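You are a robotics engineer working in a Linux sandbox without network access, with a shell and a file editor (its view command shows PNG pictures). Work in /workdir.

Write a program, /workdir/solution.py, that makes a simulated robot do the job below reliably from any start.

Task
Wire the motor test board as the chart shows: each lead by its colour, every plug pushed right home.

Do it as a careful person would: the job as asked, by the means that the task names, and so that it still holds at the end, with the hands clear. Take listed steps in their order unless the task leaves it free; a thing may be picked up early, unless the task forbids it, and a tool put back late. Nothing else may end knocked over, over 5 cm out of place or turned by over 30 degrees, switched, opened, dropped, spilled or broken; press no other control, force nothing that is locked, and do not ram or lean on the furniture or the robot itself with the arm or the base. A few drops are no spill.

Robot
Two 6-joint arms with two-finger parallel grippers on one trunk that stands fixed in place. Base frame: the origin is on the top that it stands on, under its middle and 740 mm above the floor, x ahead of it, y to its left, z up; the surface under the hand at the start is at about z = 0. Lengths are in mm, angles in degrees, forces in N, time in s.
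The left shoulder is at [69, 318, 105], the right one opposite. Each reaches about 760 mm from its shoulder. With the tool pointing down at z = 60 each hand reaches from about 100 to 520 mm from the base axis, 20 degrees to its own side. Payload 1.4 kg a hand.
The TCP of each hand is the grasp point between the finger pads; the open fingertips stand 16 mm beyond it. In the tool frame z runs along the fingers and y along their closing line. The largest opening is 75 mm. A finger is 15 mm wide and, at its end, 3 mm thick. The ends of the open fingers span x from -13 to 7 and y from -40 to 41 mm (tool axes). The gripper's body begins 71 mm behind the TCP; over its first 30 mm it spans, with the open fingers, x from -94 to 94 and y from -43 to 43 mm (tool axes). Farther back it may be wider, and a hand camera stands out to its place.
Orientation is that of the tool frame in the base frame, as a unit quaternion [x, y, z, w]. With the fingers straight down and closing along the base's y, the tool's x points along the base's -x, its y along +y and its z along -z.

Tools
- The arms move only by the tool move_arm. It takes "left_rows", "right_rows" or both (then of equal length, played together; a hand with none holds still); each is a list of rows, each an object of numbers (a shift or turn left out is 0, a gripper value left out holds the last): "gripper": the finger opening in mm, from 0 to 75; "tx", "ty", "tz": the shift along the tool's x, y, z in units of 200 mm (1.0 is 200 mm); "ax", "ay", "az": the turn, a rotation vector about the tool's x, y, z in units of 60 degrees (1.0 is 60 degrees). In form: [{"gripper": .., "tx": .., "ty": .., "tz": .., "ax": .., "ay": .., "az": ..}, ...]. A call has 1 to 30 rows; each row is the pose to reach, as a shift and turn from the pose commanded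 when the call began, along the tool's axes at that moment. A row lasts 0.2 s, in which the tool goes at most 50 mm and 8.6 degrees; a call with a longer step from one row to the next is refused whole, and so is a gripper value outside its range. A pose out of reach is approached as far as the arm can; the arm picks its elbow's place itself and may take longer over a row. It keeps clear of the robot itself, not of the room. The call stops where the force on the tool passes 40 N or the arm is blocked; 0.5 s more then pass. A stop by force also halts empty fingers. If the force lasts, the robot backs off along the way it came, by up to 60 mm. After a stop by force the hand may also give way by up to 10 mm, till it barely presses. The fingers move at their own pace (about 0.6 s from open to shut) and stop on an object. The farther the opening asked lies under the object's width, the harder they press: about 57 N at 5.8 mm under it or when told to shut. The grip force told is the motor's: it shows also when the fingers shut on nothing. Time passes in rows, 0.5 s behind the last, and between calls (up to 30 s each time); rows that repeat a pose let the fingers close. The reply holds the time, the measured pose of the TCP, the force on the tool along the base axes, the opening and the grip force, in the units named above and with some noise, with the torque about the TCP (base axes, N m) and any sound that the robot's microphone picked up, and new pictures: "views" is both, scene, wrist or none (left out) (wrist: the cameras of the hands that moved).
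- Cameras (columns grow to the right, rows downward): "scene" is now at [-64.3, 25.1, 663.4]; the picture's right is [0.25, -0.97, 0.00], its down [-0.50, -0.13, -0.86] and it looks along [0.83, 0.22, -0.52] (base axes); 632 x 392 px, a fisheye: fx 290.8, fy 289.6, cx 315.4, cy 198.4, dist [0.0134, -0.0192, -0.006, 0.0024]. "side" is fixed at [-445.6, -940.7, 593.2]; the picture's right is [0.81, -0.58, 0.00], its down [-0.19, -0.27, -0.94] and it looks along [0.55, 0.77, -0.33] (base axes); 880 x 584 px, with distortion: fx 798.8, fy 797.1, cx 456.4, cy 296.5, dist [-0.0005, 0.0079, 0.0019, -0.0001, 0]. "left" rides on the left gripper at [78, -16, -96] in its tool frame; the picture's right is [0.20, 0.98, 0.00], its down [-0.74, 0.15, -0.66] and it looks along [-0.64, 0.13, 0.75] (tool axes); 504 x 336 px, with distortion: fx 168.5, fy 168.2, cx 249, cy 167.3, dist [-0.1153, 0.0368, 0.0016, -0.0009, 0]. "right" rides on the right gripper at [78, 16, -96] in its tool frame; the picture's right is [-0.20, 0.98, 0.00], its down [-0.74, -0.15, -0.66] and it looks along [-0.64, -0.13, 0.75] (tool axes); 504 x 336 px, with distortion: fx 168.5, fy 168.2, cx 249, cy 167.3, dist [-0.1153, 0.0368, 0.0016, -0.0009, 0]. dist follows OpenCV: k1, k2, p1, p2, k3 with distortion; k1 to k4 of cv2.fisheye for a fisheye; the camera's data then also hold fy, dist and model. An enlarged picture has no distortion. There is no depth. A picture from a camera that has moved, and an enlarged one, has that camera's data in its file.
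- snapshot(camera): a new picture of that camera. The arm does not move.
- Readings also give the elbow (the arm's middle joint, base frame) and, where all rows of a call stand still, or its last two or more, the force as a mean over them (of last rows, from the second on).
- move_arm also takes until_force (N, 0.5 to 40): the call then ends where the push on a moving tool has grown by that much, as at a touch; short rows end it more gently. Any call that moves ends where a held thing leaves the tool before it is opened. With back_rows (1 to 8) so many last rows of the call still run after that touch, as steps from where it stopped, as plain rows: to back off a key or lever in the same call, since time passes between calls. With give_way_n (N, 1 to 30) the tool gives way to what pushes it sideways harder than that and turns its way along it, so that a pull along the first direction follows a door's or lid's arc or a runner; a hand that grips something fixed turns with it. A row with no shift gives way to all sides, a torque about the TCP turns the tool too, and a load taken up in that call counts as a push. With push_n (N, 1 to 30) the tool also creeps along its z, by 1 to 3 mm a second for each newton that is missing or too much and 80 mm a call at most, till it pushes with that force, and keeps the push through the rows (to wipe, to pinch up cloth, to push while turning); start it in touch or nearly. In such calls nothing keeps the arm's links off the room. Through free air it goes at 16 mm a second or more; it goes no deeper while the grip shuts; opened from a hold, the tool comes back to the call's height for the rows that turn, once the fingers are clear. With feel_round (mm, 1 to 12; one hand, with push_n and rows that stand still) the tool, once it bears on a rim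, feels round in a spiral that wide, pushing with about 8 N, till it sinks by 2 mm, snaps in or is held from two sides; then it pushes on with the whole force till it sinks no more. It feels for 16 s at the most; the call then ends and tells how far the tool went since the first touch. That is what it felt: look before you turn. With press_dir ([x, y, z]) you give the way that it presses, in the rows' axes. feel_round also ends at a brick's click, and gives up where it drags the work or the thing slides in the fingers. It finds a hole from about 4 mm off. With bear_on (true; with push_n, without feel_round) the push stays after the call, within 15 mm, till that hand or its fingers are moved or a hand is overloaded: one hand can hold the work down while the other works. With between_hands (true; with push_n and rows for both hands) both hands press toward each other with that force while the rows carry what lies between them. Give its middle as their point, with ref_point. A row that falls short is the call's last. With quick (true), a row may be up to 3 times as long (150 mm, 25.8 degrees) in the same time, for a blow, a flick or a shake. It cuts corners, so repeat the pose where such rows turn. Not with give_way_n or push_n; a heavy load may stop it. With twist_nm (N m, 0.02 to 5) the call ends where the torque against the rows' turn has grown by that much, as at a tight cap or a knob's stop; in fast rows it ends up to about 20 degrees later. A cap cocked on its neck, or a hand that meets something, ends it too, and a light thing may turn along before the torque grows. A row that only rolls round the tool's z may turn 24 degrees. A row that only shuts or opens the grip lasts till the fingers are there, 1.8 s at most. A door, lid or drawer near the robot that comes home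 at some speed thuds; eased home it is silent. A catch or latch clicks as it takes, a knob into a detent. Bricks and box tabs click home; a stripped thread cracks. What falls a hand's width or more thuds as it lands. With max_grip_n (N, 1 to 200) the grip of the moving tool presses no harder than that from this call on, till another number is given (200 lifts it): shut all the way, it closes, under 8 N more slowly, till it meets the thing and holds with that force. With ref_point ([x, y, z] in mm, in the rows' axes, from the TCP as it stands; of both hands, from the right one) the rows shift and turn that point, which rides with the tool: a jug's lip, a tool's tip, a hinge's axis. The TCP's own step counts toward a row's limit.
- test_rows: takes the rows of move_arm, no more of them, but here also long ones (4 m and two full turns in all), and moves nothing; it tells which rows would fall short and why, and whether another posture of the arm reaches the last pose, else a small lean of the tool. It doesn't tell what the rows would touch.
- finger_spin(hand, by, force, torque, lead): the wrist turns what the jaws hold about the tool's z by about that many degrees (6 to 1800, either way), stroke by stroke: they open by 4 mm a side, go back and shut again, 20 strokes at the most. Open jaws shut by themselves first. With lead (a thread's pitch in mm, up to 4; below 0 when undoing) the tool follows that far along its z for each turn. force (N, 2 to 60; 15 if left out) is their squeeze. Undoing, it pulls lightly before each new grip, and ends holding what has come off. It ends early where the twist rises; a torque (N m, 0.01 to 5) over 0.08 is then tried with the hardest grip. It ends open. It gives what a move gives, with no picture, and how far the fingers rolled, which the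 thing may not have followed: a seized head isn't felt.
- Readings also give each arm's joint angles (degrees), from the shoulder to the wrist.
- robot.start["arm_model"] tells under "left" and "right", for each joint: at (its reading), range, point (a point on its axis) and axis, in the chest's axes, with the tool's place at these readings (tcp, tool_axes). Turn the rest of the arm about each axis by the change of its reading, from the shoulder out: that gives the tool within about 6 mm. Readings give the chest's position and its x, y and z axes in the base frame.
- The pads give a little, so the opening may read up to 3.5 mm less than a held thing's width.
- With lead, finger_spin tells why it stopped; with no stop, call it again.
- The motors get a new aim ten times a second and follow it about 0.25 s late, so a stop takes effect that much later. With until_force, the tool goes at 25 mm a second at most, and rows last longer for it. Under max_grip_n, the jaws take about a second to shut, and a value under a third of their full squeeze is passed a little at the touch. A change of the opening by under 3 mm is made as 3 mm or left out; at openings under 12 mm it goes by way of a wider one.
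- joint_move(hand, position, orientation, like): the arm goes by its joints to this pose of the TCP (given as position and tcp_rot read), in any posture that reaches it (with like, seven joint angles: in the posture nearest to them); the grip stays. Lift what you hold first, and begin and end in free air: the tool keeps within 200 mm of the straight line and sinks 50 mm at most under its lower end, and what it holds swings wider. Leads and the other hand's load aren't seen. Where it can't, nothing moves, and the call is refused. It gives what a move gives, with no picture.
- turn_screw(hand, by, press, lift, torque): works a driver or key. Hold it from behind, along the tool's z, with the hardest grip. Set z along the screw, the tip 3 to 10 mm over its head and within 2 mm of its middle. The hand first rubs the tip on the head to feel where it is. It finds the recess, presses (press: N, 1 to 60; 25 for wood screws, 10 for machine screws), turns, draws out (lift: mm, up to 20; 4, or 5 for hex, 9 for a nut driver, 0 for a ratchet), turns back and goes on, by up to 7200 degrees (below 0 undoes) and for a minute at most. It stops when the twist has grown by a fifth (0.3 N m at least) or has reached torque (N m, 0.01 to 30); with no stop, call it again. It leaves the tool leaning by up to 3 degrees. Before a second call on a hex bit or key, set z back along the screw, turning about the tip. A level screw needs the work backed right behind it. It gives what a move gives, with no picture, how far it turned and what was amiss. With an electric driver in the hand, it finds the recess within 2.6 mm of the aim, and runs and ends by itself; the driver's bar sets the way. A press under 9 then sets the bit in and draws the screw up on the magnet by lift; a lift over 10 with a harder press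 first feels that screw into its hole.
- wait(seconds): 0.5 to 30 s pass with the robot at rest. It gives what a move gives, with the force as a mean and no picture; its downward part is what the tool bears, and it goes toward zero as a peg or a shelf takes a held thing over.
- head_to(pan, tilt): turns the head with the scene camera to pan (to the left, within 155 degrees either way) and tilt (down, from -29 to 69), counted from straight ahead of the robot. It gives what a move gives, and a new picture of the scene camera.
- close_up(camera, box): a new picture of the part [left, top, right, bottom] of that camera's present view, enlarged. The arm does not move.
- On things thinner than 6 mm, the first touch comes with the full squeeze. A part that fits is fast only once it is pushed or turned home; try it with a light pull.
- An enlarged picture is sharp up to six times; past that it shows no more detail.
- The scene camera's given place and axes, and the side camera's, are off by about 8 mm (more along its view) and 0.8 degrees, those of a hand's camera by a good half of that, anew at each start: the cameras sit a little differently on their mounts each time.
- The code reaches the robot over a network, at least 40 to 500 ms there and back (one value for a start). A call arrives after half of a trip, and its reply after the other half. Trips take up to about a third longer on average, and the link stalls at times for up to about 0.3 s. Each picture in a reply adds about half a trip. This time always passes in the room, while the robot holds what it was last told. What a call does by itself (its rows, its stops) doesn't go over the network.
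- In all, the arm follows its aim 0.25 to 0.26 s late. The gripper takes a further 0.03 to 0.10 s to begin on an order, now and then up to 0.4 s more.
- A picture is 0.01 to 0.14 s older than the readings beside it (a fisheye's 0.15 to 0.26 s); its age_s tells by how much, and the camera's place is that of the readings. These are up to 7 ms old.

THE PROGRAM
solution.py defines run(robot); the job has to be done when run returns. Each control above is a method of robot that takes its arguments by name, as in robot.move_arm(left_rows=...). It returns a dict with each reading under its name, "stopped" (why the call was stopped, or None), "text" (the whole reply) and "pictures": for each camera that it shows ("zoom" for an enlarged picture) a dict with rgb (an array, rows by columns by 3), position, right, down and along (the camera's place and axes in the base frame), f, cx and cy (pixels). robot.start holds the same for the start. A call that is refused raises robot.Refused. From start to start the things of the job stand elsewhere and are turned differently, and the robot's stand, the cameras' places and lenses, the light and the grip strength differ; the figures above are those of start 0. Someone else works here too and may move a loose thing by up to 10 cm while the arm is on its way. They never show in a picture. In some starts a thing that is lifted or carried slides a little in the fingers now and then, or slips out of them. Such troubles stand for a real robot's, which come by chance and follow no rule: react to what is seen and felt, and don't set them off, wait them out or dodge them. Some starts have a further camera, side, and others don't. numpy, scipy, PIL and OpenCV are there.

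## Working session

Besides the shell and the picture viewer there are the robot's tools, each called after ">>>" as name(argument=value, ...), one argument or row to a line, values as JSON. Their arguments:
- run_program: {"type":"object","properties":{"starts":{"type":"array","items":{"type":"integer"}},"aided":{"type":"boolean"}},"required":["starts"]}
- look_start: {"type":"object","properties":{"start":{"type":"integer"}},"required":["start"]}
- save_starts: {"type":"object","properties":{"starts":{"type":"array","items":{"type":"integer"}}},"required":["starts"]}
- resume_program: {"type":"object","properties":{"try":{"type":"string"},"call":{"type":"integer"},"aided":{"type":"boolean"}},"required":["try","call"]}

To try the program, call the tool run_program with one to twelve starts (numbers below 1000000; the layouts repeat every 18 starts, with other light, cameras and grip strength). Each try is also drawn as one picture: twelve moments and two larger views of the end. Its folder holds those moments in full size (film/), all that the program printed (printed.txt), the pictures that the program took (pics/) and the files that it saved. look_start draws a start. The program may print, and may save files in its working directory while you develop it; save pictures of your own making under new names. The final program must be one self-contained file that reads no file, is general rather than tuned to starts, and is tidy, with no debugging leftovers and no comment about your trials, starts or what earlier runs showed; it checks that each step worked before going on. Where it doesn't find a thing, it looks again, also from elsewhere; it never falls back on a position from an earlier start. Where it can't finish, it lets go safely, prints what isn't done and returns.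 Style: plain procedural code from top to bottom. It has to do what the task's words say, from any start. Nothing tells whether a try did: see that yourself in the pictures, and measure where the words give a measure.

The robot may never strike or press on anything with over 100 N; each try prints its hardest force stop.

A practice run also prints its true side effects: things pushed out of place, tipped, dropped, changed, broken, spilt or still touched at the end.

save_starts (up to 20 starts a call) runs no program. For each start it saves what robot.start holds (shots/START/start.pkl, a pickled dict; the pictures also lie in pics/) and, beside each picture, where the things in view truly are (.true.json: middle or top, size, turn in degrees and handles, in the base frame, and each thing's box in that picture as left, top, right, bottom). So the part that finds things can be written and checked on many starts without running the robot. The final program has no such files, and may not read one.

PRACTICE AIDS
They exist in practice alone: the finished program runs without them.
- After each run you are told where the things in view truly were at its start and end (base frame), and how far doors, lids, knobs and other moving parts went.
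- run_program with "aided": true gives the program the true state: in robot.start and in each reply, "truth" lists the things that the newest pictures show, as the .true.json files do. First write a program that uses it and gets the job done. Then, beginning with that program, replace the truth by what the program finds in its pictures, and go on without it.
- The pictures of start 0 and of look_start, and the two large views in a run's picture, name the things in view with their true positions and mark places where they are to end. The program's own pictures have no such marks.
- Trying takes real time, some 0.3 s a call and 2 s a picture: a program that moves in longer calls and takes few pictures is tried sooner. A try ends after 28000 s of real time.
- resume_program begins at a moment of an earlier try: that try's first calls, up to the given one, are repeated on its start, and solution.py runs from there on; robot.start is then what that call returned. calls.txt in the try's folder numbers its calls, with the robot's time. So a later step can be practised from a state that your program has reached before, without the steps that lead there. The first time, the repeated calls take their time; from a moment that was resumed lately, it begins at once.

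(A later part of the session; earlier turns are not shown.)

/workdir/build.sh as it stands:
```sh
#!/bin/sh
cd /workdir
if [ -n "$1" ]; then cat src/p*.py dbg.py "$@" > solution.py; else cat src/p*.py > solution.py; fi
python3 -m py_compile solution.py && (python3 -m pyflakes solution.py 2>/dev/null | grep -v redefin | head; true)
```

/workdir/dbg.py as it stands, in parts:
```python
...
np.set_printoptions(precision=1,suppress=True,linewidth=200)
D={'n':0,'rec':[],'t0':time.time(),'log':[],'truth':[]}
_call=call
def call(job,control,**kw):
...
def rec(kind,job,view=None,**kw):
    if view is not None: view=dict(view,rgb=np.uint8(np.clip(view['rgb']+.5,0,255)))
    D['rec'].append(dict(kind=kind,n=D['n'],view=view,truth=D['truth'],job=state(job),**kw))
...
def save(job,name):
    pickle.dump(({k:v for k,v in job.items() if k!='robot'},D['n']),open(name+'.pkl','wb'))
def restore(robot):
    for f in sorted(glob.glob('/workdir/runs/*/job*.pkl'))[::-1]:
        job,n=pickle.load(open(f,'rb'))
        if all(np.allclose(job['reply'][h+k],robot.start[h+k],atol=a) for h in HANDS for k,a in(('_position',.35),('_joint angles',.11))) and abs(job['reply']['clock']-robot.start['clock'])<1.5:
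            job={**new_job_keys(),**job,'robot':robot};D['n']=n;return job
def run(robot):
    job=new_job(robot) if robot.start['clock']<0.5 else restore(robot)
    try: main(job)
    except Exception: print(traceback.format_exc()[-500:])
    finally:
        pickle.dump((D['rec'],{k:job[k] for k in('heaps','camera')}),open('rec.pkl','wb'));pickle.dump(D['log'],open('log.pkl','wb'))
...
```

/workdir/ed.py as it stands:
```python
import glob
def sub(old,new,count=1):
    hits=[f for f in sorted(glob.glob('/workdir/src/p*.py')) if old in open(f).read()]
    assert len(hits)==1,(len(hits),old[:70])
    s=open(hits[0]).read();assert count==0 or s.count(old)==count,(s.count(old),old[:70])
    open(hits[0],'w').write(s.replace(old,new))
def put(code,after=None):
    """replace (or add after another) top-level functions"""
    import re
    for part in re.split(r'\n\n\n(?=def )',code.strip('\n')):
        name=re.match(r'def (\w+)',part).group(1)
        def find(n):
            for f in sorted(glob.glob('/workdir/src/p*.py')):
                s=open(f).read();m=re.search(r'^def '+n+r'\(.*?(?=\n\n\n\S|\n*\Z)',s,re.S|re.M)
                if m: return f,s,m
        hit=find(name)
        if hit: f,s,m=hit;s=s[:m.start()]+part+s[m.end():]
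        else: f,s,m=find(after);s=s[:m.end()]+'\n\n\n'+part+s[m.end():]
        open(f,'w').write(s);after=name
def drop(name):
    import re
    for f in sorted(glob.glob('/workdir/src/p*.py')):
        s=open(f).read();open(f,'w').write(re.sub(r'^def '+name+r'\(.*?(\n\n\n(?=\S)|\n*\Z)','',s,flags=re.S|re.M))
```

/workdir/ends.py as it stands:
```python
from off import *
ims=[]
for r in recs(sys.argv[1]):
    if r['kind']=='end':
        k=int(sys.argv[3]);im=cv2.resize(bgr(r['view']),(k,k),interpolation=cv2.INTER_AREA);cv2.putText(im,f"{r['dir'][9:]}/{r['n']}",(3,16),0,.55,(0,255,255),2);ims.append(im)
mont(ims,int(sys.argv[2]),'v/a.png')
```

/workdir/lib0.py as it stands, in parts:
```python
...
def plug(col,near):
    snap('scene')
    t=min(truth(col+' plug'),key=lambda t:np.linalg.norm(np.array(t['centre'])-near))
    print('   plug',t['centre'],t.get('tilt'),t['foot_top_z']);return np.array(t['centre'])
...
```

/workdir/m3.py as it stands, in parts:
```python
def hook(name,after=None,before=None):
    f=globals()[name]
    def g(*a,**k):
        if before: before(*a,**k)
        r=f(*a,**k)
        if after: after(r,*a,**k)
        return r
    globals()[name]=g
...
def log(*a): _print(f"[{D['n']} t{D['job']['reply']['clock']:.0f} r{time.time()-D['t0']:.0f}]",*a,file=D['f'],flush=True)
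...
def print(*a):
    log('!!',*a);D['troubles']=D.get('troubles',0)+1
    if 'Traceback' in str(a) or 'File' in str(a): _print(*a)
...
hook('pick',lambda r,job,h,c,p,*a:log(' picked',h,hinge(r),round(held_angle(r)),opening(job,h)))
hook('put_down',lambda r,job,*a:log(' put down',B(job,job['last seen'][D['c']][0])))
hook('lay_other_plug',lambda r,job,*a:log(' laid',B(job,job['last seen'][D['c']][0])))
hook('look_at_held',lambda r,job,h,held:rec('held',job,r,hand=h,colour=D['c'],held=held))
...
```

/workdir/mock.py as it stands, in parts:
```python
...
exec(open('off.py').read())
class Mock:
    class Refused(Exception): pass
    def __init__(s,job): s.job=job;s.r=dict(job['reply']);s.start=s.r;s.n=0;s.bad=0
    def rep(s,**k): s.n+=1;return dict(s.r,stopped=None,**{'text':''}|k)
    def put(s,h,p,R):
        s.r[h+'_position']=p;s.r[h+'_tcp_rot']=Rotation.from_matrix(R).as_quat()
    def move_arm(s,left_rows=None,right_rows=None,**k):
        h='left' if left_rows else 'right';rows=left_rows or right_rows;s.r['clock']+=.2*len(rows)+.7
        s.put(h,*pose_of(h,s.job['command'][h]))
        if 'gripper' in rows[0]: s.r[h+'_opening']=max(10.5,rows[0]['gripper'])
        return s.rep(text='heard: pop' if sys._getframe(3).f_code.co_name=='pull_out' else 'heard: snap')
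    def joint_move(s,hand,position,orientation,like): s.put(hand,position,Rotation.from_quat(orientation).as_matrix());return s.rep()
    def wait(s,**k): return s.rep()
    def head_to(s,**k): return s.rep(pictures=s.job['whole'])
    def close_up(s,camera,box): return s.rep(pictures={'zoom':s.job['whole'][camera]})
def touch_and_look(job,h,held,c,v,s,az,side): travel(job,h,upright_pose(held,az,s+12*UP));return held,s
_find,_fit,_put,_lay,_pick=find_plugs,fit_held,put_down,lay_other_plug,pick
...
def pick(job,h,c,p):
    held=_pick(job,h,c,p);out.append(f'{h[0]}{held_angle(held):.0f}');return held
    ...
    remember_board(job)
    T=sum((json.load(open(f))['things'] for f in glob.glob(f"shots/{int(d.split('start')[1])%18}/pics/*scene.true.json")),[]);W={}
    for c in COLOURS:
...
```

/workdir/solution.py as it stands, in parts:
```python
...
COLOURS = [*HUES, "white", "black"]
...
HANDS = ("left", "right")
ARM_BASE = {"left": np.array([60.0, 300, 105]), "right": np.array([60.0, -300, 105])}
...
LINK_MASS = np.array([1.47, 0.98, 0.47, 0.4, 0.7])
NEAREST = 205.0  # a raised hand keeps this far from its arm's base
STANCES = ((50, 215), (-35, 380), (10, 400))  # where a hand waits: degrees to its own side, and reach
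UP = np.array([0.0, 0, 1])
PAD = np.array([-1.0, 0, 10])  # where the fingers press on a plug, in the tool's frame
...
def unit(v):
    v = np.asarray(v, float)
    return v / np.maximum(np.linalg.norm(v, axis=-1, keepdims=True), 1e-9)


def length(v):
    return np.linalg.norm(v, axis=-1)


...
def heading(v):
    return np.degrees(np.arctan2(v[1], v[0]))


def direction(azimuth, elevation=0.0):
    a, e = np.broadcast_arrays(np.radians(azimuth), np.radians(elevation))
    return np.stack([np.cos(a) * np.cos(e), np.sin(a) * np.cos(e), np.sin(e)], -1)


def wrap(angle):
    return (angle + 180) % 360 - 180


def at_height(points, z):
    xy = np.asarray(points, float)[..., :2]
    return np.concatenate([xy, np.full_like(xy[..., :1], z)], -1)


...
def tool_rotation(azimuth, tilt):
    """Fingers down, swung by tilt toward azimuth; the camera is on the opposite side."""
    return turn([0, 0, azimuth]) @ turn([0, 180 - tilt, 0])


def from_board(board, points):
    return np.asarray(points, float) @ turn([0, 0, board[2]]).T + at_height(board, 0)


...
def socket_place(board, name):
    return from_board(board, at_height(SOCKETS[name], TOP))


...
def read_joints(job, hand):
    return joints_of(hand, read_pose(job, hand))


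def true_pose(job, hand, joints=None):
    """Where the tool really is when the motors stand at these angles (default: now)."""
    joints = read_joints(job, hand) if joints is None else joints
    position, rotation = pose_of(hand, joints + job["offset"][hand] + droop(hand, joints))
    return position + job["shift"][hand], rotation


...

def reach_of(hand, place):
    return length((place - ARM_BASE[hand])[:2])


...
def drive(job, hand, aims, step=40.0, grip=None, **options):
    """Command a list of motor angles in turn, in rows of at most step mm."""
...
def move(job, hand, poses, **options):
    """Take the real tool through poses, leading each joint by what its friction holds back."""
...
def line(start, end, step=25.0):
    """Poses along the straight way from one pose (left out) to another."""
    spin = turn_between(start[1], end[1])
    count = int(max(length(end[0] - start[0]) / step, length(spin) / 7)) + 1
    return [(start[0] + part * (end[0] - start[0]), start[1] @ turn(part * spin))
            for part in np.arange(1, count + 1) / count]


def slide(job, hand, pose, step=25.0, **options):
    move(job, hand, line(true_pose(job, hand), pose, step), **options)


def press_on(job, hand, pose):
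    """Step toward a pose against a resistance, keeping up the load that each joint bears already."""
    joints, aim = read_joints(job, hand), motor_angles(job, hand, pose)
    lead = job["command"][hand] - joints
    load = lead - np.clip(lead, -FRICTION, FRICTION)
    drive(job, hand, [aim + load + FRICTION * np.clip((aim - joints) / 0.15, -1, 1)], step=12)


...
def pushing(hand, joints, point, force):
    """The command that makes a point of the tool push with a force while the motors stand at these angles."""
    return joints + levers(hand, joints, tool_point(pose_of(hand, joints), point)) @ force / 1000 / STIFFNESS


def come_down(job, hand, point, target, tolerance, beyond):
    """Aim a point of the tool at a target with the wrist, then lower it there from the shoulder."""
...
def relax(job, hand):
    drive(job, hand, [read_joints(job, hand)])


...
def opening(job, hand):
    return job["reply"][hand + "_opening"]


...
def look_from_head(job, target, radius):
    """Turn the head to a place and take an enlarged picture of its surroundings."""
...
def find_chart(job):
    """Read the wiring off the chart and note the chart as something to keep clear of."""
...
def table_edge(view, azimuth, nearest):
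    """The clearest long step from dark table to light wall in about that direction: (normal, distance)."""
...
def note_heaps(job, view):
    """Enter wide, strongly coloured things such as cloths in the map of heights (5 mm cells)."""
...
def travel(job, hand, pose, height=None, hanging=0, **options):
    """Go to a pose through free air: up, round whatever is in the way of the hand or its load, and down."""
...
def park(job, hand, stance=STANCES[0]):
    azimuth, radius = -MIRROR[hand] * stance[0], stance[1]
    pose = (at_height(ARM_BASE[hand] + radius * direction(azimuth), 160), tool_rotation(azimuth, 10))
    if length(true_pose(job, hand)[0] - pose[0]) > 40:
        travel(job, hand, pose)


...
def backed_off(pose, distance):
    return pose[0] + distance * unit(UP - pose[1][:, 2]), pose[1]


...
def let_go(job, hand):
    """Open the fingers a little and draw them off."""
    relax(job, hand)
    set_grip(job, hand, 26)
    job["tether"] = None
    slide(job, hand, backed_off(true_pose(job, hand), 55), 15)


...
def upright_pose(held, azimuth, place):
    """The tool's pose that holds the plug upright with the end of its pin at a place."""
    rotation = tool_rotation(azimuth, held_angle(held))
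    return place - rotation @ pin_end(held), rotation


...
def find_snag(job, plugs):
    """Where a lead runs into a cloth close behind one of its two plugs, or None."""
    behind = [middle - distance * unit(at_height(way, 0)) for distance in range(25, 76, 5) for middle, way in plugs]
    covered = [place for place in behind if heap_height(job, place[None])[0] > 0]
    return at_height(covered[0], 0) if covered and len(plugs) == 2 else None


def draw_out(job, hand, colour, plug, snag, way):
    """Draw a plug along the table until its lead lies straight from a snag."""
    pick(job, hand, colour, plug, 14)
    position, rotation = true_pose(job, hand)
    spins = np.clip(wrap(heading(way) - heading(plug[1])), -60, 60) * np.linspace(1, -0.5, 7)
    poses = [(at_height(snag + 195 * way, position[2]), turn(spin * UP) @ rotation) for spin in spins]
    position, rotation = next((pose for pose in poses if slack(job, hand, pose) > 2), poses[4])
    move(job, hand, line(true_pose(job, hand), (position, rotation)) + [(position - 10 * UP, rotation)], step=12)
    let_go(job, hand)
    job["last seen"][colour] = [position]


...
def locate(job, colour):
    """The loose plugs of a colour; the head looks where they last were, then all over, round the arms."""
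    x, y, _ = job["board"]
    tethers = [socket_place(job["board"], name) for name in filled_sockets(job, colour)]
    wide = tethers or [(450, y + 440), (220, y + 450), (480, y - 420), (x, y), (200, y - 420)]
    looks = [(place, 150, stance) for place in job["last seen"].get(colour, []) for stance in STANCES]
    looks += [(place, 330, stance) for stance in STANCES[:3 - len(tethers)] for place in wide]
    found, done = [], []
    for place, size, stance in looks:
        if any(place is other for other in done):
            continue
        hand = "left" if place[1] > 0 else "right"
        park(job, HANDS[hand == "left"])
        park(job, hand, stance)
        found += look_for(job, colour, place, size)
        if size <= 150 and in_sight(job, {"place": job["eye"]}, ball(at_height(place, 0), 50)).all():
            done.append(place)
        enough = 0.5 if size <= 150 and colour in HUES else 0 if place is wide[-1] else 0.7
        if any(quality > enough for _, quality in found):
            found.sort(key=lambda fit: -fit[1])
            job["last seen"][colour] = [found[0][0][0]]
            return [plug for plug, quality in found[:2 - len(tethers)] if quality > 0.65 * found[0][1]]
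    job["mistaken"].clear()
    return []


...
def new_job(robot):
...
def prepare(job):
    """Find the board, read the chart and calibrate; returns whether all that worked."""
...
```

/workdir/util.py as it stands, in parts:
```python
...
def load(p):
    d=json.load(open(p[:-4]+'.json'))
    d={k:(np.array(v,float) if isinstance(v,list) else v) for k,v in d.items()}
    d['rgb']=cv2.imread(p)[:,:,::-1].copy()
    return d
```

View /workdir/v/a.png

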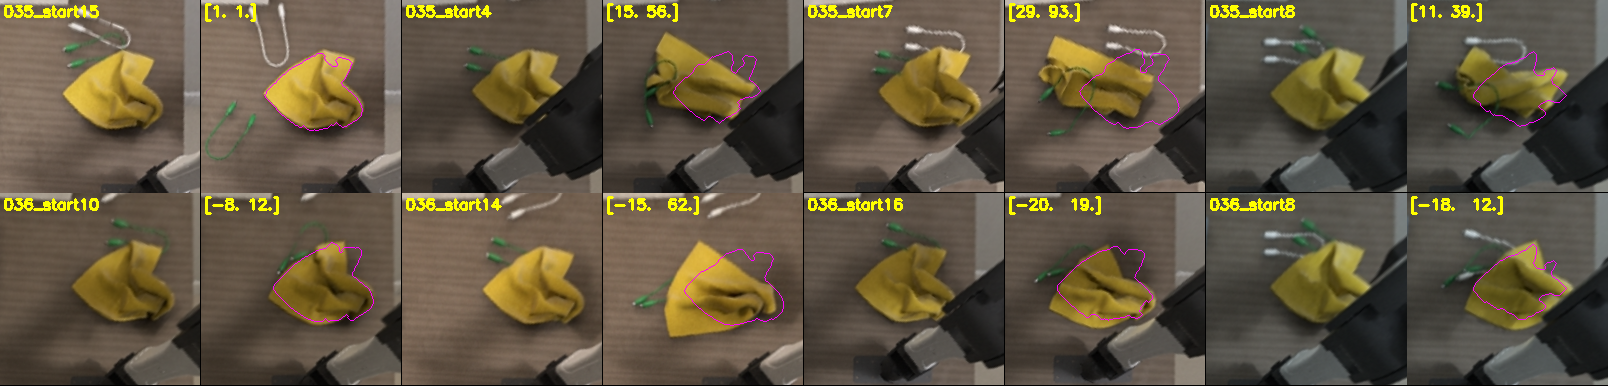

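```bash
cd /workdir && cat > e1.py <<'EOF'
from ed import *
put('''
def find_heaps(job):
    """Map the heaps on both sides of the board; returns the view to the left."""
    x, y, _ = job["board"]
    job["heaps"] = np.zeros_like(job["heaps"])
    for place in ([x + 80, y - 420, 0], [x + 130, y + 400, 0]):
        view = look_from_head(job, np.array(place), 380)
        note_heaps(job, view)
    return view


def survey(job):
    """Find what the arms have to keep clear of: the chart, the walls and any heaps on the table."""
    find_chart(job)
    view = find_heaps(job)
    job["walls"] = [table_edge(view, 90, job["board"][1] + 400), table_edge(view, 0, job["board"][0] + 300)]
''',after='clear')
put('''
def draw_out(job, hand, colour, plug):
    """Draw a plug along the table until it is within the other hand's reach."""
    pick(job, hand, colour, plug, 14)
    position, rotation = true_pose(job, hand)
    inward = heading(ARM_BASE[other_hand(hand)] - position)
    way = direction(inward + np.clip(wrap(heading(plug[1]) - inward), -22, 22))
    for _ in range(24):
        if reach_of(other_hand(hand), position) > FARTHEST:
            position = position + 10 * way
    move(job, hand, line(true_pose(job, hand), (position, rotation)) + [(position - 10 * UP, rotation)], step=12)
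    let_go(job, hand)
    job["last seen"][colour] = [position]


def pull_free(job, hand, colour, plug, snag):
    """Pull a lead out of a cloth while the other hand holds the cloth down beside the snag."""
    holder, tip = other_hand(hand), np.array([1.0, 0, 16])
    outward = unit(at_height(plug[1], 0))
    beside = unit(np.cross(UP, outward) * (np.cross(UP, outward) @ (snag - plug[0])))
    spot = snag - 35 * outward + 25 * beside
    rotation = tool_rotation(heading(spot - ARM_BASE[holder]), 14)
    pick(job, hand, colour, plug, 14)
    travel(job, holder, (spot + 60 * UP - rotation @ tip, rotation), grip=12)
    try:
        come_down(job, holder, tip, spot, 3, 4)
        drive(job, holder, [pushing(holder, read_joints(job, holder), tip, -20 * UP)], step=8)
        position, rotation = true_pose(job, hand)
        goal = snag + 285 * direction(heading(ARM_BASE[hand] - snag), 30)
        for pose in line((position, rotation), (goal, rotation), 20):
            press_on(job, hand, pose)
    finally:
        relax(job, hand)
        relax(job, holder)
        slide(job, holder, backed_off(true_pose(job, holder), 70), 15)
        park(job, holder)
''')
put('''
def other_hand(hand):
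    return HANDS[hand == "left"]
''',after='reach_of')
sub('park(job, HANDS[hand == "left"])','park(job, other_hand(hand))',2)
sub('''NEAREST = 205.0  # a raised hand keeps this far from its arm's base
''','''NEAREST = 205.0  # a raised hand keeps this far from its arm's base
FARTHEST = 605.0  # and up to this far from it, a hand can take a plug off the table
''')
EOF
python3 e1.py; cat > m8.py <<'EOF'
def main(job):
    D['job']=job;D['f']=open('log.txt','w');D['c']=c='green'
    if not job['wiring']: prepare(job)
    call(job,'wait',seconds=.5);save(job,f"job{D['n']}")
    spot=from_board(job['board'],[60,-390,0])
    def pic(*a): rec('end',job,look_from_head(job,spot,190))
    pic()
    plugs=locate(job,c);snag=find_snag(job,plugs);log('snag',snag,[length(p[0]-snag)//1 for p in plugs]);job['busy']='right'
    draw_out(job,'right',c,max(plugs,key=lambda p:length(p[0]-snag)));park(job,'right');pic();find_heaps(job)
    call(job,'wait',seconds=.5);save(job,f"job{D['n']}")
    plugs=locate(job,c);snag=find_snag(job,plugs);log('snag',snag);job['busy']='left';D['k']=0
    def st(r,job,h,p):
        w=unit(p[0]-snag)
        log('  pull',length(p[0]-snag)//1,length(true_pose(job,h)[0]-snag)//1,np.array(job['reply']['left_ft_force'])@w//1,np.array(job['reply']['right_ft_force'])//1,opening(job,h));D['k']+=1
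        if D['k'] in(1,5,8): pic()
    hook('press_on',st)
    pull_free(job,'left',c,max(plugs,key=lambda p:length(p[0]-snag)),snag);pic()
    let_go(job,'left')
EOF
sed -i "s/^D={'n':0,/D={'steps':[],'n':0,/; s/format_exc()\[-500:\]/format_exc()[-300:]/" dbg.py
./build.sh m3.py m8.py
cat > mock2.py <<'EOF'
# run the built solution.py (with hooks) against the mock robot: python3 mock2.py RUNDIR
import sys,os,json,glob
src=open('mock.py').read();exec(open('solution.py').read())
exec(src[src.index('class Mock'):src.index('def touch_and_look')].replace("sys._getframe(3).f_code.co_name=='pull_out'","'pull_out' in [f.name for f in traceback.extract_stack()]"))
d='/workdir/runs/'+sys.argv[1]
job,_=pickle.load(open(min(glob.glob(d+'/job*.pkl'),key=lambda f:int(f.split('job')[1][:-4])),'rb'))
job['robot']=Mock(job);job['robot'].start=dict(job['reply'],pictures=job['whole'])
for k,v in new_job(job['robot']).items(): job.setdefault(k,v)
T=sum((json.load(open(f))['things'] for f in glob.glob(f"shots/{int(d.split('start')[1])%18}/pics/*scene.true.json")),[]);W={}
for c in COLOURS:
    l=[np.array(t['centre']) for t in T if t['name']==c+' lead'][0];P=[np.array(t['centre']) for t in T if t['name']==c+' plug'] or [l+[0,82,3]]
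    W[c]=[(p,unit(at_height(np.mean(P,0)-l,0))) for p in P]
os.makedirs('/tmp/mock',exist_ok=True);os.chdir('/tmp/mock')
def find_plugs(job,view,c,near,rad): return [(p,1) for p in W[c] if length(p[0]-near)<rad+100]
def fit_held(v,c,held,*a): return held,.5
def touch_and_look(job,h,held,c,v,s,az,side): travel(job,h,upright_pose(held,az,s+12*UP));return held,s
def find_heaps(job): pass
def track_board(job): pass
def inspect(job): [park(job,h) for h in HANDS]
def _p(r,job,h,held,c,t): W[c]=[(job['last seen'][c][0],unit(at_height(true_pose(job,h)[1]@held[1],0)))]
def _l(r,job,h,c,s): p=job['last seen'][c][0];W[c]=[(p,unit(at_height(p-socket_place(job['board'],s[0]),0)))]
def _d(r,job,h,c,p): W[c]=[(at_height(job['last seen'][c][0],6),q[1]) if q is p else q for q in W[c]]
hook('put_down',_p);hook('lay_other_plug',_l);hook('draw_out',_d)
main(job);print=_print;print('mock ok',D['n'],[l[:90] for l in open('log.txt') if '!!' in l])
EOF
OMP_NUM_THREADS=1 python3 mock2.py 036_start8; grep -E "snag|picked" /tmp/mock/log.txt
```

```text
mock ok 77 []
[11 t102 r0] snag [ 400.9 -413.7    0. ] [np.float64(50.0), np.float64(68.0)]
[25 t117 r1]  picked right [2.1 0.  2.3] 73 10.5
[35 t131 r1] snag [ 400.9 -413.7    0. ]
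[49 t148 r1]  picked left [-2.5  0.   2.8] 92 10.5
```

>>> run_program(
  starts=[8,10,14,17],
  aided=true,
)

```text
start 8: the program ran to its end; ended at 156 s after 112 calls; force stops 0; side effects: patch green b is still touched; picture: runs/037_start8/film.png
truly, at the start (base frame, mm): red lead middle [198.0, 600.0, 3.0]; red plug middle [148.0, 531.0, 6.0], turned -22.0 degrees; red plug middle [187.0, 516.0, 6.0], turned 159.0 degrees; black lead middle [396.0, 502.0, 3.0]; black plug middle [333.0, 446.0, 6.0], turned -34.0 degrees; black plug middle [368.0, 423.0, 6.0], turned 147.0 degrees; blue lead middle [543.0, 522.0, 3.0]; blue plug middle [494.0, 453.0, 6.0], turned -22.0 degrees; blue plug middle [533.0, 438.0, 6.0], turned 159.0 degrees; yellow lead middle [508.0, 610.0, 3.0]; yellow plug middle [454.0, 546.0, 6.0], turned -26.0 degrees; yellow plug middle [492.0, 527.0, 6.0], turned 155.0 degrees; green lead middle [404.0, -451.0, 4.0]; green plug middle [427.0, -371.0, 7.0], turned -99.0 degrees; green plug middle [466.0, -392.0, 6.0], turned 149.0 degrees; white lead middle [419.0, -383.0, 3.0]
truly, at the end (base frame, mm): red lead middle [198.0, 600.0, 3.0]; red plug middle [148.0, 531.0, 6.0], turned -22.0 degrees; red plug middle [187.0, 516.0, 6.0], turned 159.0 degrees; black lead middle [396.0, 502.0, 3.0]; black plug middle [333.0, 446.0, 6.0], turned -34.0 degrees; black plug middle [368.0, 423.0, 6.0], turned 147.0 degrees; blue lead middle [543.0, 522.0, 3.0]; blue plug middle [494.0, 453.0, 6.0], turned -22.0 degrees; blue plug middle [533.0, 438.0, 6.0], turned 159.0 degrees; yellow lead middle [508.0, 610.0, 3.0]; yellow plug middle [454.0, 546.0, 6.0], turned -26.0 degrees; yellow plug middle [492.0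, 527.0, 6.0], turned 155.0 degrees; green lead middle [414.0, -323.0, 4.0]; green plug middle [398.0, -270.0, 7.0], turned -166.0 degrees; green plug middle [422.0, -224.0, 6.0], turned -172.0 degrees; white lead middle [402.0, -294.0, 4.0]
    pick(job, hand, colour, plug, 14)
    ~~~~^^^^^^^^^^^^^^^^^^^^^^^^^^^^^
  File "solution.py", line 1820, in g
    r=f(*a,**k)
  File "solution.py", line 1193, in pick
    raise Trouble("the fingers did not close on the plug alone")
<run_path>.Trouble: the fingers did not close on the plug alone

start 10: the program ran to its end; ended at 247 s after 144 calls; force stops 0; side effects: none; picture: runs/037_start10/film.png
truly, at the start (base frame, mm): red lead middle [122.0, 686.0, 3.0]; red plug middle [103.0, 604.0, 6.0], turned 1.0 degrees; red plug middle [145.0, 605.0, 6.0], turned -178.0 degrees; black lead middle [267.0, 716.0, 3.0]; black plug middle [238.0, 636.0, 6.0], turned -7.0 degrees; black plug middle [280.0, 632.0, 6.0], turned 175.0 degrees; blue lead middle [370.0, 630.0, 3.0]; blue plug middle [317.0, 564.0, 6.0], turned -25.0 degrees; blue plug middle [355.0, 547.0, 6.0], turned 156.0 degrees; yellow lead middle [451.0, 638.0, 3.0]; yellow plug middle [424.0, 558.0, 6.0], turned -5.0 degrees; yellow plug middle [465.0, 555.0, 6.0], turned 176.0 degrees; green lead middle [430.0, -394.0, 4.0]; green plug middle [423.0, -307.0, 8.0], turned -59.0 degrees; green plug middle [471.0, -322.0, 6.0], turned 166.0 degrees; white lead middle [587.0, -361.0, 3.0]
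truly, at the end (base frame, mm): red lead middle [122.0, 686.0, 3.0]; red plug middle [103.0, 604.0, 6.0], turned 1.0 degrees; red plug middle [145.0, 605.0, 6.0], turned -178.0 degrees; black lead middle [267.0, 716.0, 3.0]; black plug middle [238.0, 636.0, 6.0], turned -7.0 degrees; black plug middle [280.0, 632.0, 6.0], turned 175.0 degrees; blue lead middle [370.0, 630.0, 3.0]; blue plug middle [317.0, 564.0, 6.0], turned -25.0 degrees; blue plug middle [355.0, 547.0, 6.0], turned 156.0 degrees; yellow lead middle [451.0, 638.0, 3.0]; yellow plug middle [424.0, 558.0, 6.0], turned -5.0 degrees; yellow plug middle [465.0, 555.0, 6.0], turned 176.0 degrees; green lead middle [364.0, -228.0, 19.0]; green plug middle [386.0, -282.0, 11.0], turned 5.0 degrees; green plug middle [265.0, -141.0, 6.0], turned -128.0 degrees; white lead middle [587.0, -361.0, 3.0]

start 14: the program ran to its end; ended at 156 s after 121 calls; force stops 0; side effects: none; picture: runs/037_start14/film.png
truly, at the start (base frame, mm): red lead middle [251.0, 738.0, 3.0]; red plug middle [218.0, 660.0, 6.0], turned -9.0 degrees; red plug middle [259.0, 654.0, 6.0], turned 172.0 degrees; black lead middle [336.0, 682.0, 3.0]; black plug middle [318.0, 601.0, 6.0], turned -2.0 degrees; black plug middle [360.0, 599.0, 6.0], turned 179.0 degrees; blue lead middle [409.0, 765.0, 3.0]; blue plug middle [369.0, 691.0, 6.0], turned -14.0 degrees; blue plug middle [410.0, 681.0, 6.0], turned 167.0 degrees; yellow lead middle [551.0, 766.0, 3.0]; yellow plug middle [507.0, 694.0, 6.0], turned -17.0 degrees; yellow plug middle [548.0, 682.0, 6.0], turned 164.0 degrees; green lead middle [385.0, -259.0, 3.0]; green plug middle [397.0, -177.0, 7.0], turned -89.0 degrees; green plug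 middle [437.0, -191.0, 6.0], turned -25.0 degrees; white lead middle [558.0, -299.0, 3.0]
truly, at the end (base frame, mm): red lead middle [251.0, 738.0, 3.0]; red plug middle [218.0, 660.0, 6.0], turned -9.0 degrees; red plug middle [259.0, 654.0, 6.0], turned 172.0 degrees; black lead middle [336.0, 682.0, 3.0]; black plug middle [318.0, 601.0, 6.0], turned -2.0 degrees; black plug middle [360.0, 599.0, 6.0], turned 179.0 degrees; blue lead middle [409.0, 765.0, 3.0]; blue plug middle [369.0, 691.0, 6.0], turned -14.0 degrees; blue plug middle [410.0, 681.0, 6.0], turned 167.0 degrees; yellow lead middle [551.0, 766.0, 3.0]; yellow plug middle [507.0, 694.0, 6.0], turned -17.0 degrees; yellow plug middle [548.0, 682.0, 6.0], turned 164.0 degrees; green lead middle [388.0, -253.0, 3.0]; green plug middle [397.0, -177.0, 7.0], turned -98.0 degrees; green plug middle [427.0, -175.0, 6.0], turned -13.0 degrees; white lead middle [558.0, -299.0, 3.0]
    pick(job, hand, colour, plug, 14)
    ~~~~^^^^^^^^^^^^^^^^^^^^^^^^^^^^^
  File "solution.py", line 1820, in g
    r=f(*a,**k)
  File "solution.py", line 1193, in pick
    raise Trouble("the fingers did not close on the plug alone")
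<run_path>.Trouble: the fingers did not close on the plug alone

start 17: the program ran to its end; ended at 239 s after 149 calls; force stops 0; side effects: none; picture: runs/037_start17/film.png
truly, at the start (base frame, mm): red lead middle [190.0, 789.0, 3.0]; red plug middle [195.0, 705.0, 6.0], turned 17.0 degrees; red plug middle [235.0, 718.0, 6.0], turned -162.0 degrees; black lead middle [306.0, 782.0, 3.0]; black plug middle [281.0, 701.0, 6.0], turned -4.0 degrees; black plug middle [323.0, 699.0, 6.0], turned 178.0 degrees; blue lead middle [371.0, 806.0, 3.0]; blue plug middle [358.0, 723.0, 6.0], turned 5.0 degrees; blue plug middle [400.0, 727.0, 6.0], turned -174.0 degrees; yellow lead middle [417.0, 709.0, 3.0]; yellow plug middle [403.0, 625.0, 6.0], turned 35.0 degrees; yellow plug middle [438.0, 649.0, 6.0], turned -144.0 degrees; green lead middle [395.0, -247.0, 4.0]; green plug middle [380.0, -164.0, 7.0], turned -62.0 degrees; green plug middle [422.0, -167.0, 6.0], turned 177.0 degrees; white lead middle [553.0, -343.0, 3.0]
truly, at the end (base frame, mm): red lead middle [190.0, 789.0, 3.0]; red plug middle [195.0, 705.0, 6.0], turned 17.0 degrees; red plug middle [235.0, 718.0, 6.0], turned -162.0 degrees; black lead middle [306.0, 782.0, 3.0]; black plug middle [281.0, 701.0, 6.0], turned -4.0 degrees; black plug middle [323.0, 699.0, 6.0], turned 178.0 degrees; blue lead middle [371.0, 806.0, 3.0]; blue plug middle [358.0, 723.0, 6.0], turned 5.0 degrees; blue plug middle [400.0, 727.0, 6.0], turned -174.0 degrees; yellow lead middle [417.0, 709.0, 3.0]; yellow plug middle [403.0, 625.0, 6.0], turned 35.0 degrees; yellow plug middle [438.0, 649.0, 6.0], turned -144.0 degrees; green lead middle [330.0, -129.0, 13.0]; green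 plug middle [341.0, -159.0, 7.0], turned 5.0 degrees; green plug middle [232.0, -47.0, 6.0], turned -119.0 degrees; white lead middle [553.0, -343.0, 3.0]
```

```bash
cd /workdir && for f in runs/037*/log.txt; do grep -h -E "snag|pull|picked|!!|>>" $f | sed -E 's/^\[[0-9]+ t[0-9]+ r[0-9]+\]//; s/\[\(\[.*//; s/ +/ /g; s/np.float64//g; s/\.0? / /g; s/pull//' | cut -c1-160 | tr '\n' ';'; echo; done; python3 ends.py 037 6 270
```

```text
 snag [ 421.2 -347.4 0 ] [(35.0), (52.0)]; picked right [-0.3 0 8.7] 66 10.2; snag [ 414.3 -323.1 0 ]; picked left [-8.6 0 23.6] 134 10.2;  160 161 -11 [ 1 -1 18.] 10.2;  169 169 -7 [ 1 -1 17.] 10.2;  180 177 -7 [ 1 -2 19.] 10.2;  192 193 -8 [ 1 -2 18.] 10.2;  206 208 -9 [ 1 -2 18.] 10.2;  220 220 -5 [ 1 -2 18.] 10.2;  235 235 -10 [ 0 -1 18.] 10.2;  251 251 -6 [ 1 -1 18.] 10.2;  268 267 -9 [ 1 -2 18.] 10.2;  285 284 -4 [ 2 -2 19.] 10.2; >> ['heard: thud'] ['run', 'main', 'let_go', 'set_grip'];
 snag [ 374.5 -223.9 0 ] [(68.0), (50.0)]; picked right [-1.1 0 7.1] 80 10.4; snag [ 372.4 -217.7 0 ]; !! pick(job, hand, colour, plug, 14);
 snag [ 375.9 -212 0 ] [(55.0), (67.0)]; picked right [-1.1 0 8.5] 79 10.5; snag [ 376.7 -211.9 0 ]; picked left [-12 0 22.8] 127 10.5;  81 80 2 [ 2 -1 14.] 10.5;  93 93 -10 [ 1 -1 16.] 10.5;  108 107 -8 [ 1 0 16.] 10.5;  123 123 -7 [ 0 0 16.] 10.5;  140 140 -10 [ 1 0 15.] 10.5;  157 157 -8 [ 1 -1 15.] 10.5;  175 175 -8 [ 0 0 14.] 10.5;  193 193 -6 [ 0 -1 15.] 10.5;  211 212 0 [-1 -1 16.] 10.5;  229 228 -9 [ 2 0 16.] 10.5;  247 247 -6 [ 1 -1 16.] 10.5;  266 265 -5 [ 1 -1 16.] 10.5;  285 283 -1 [ 1 -1 16.] 10.5; >> ['heard: thud'] ['run', 'main', 'let_go', 'set_grip'];
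 snag [ 399.8 -404.2 0 ] [(62.0), (45.0)]; picked right [-2.2 0 11.2] 65 10.2; snag [ 379.4 -315.1 0 ]; !! pick(job, hand, colour, plug, 14);
```

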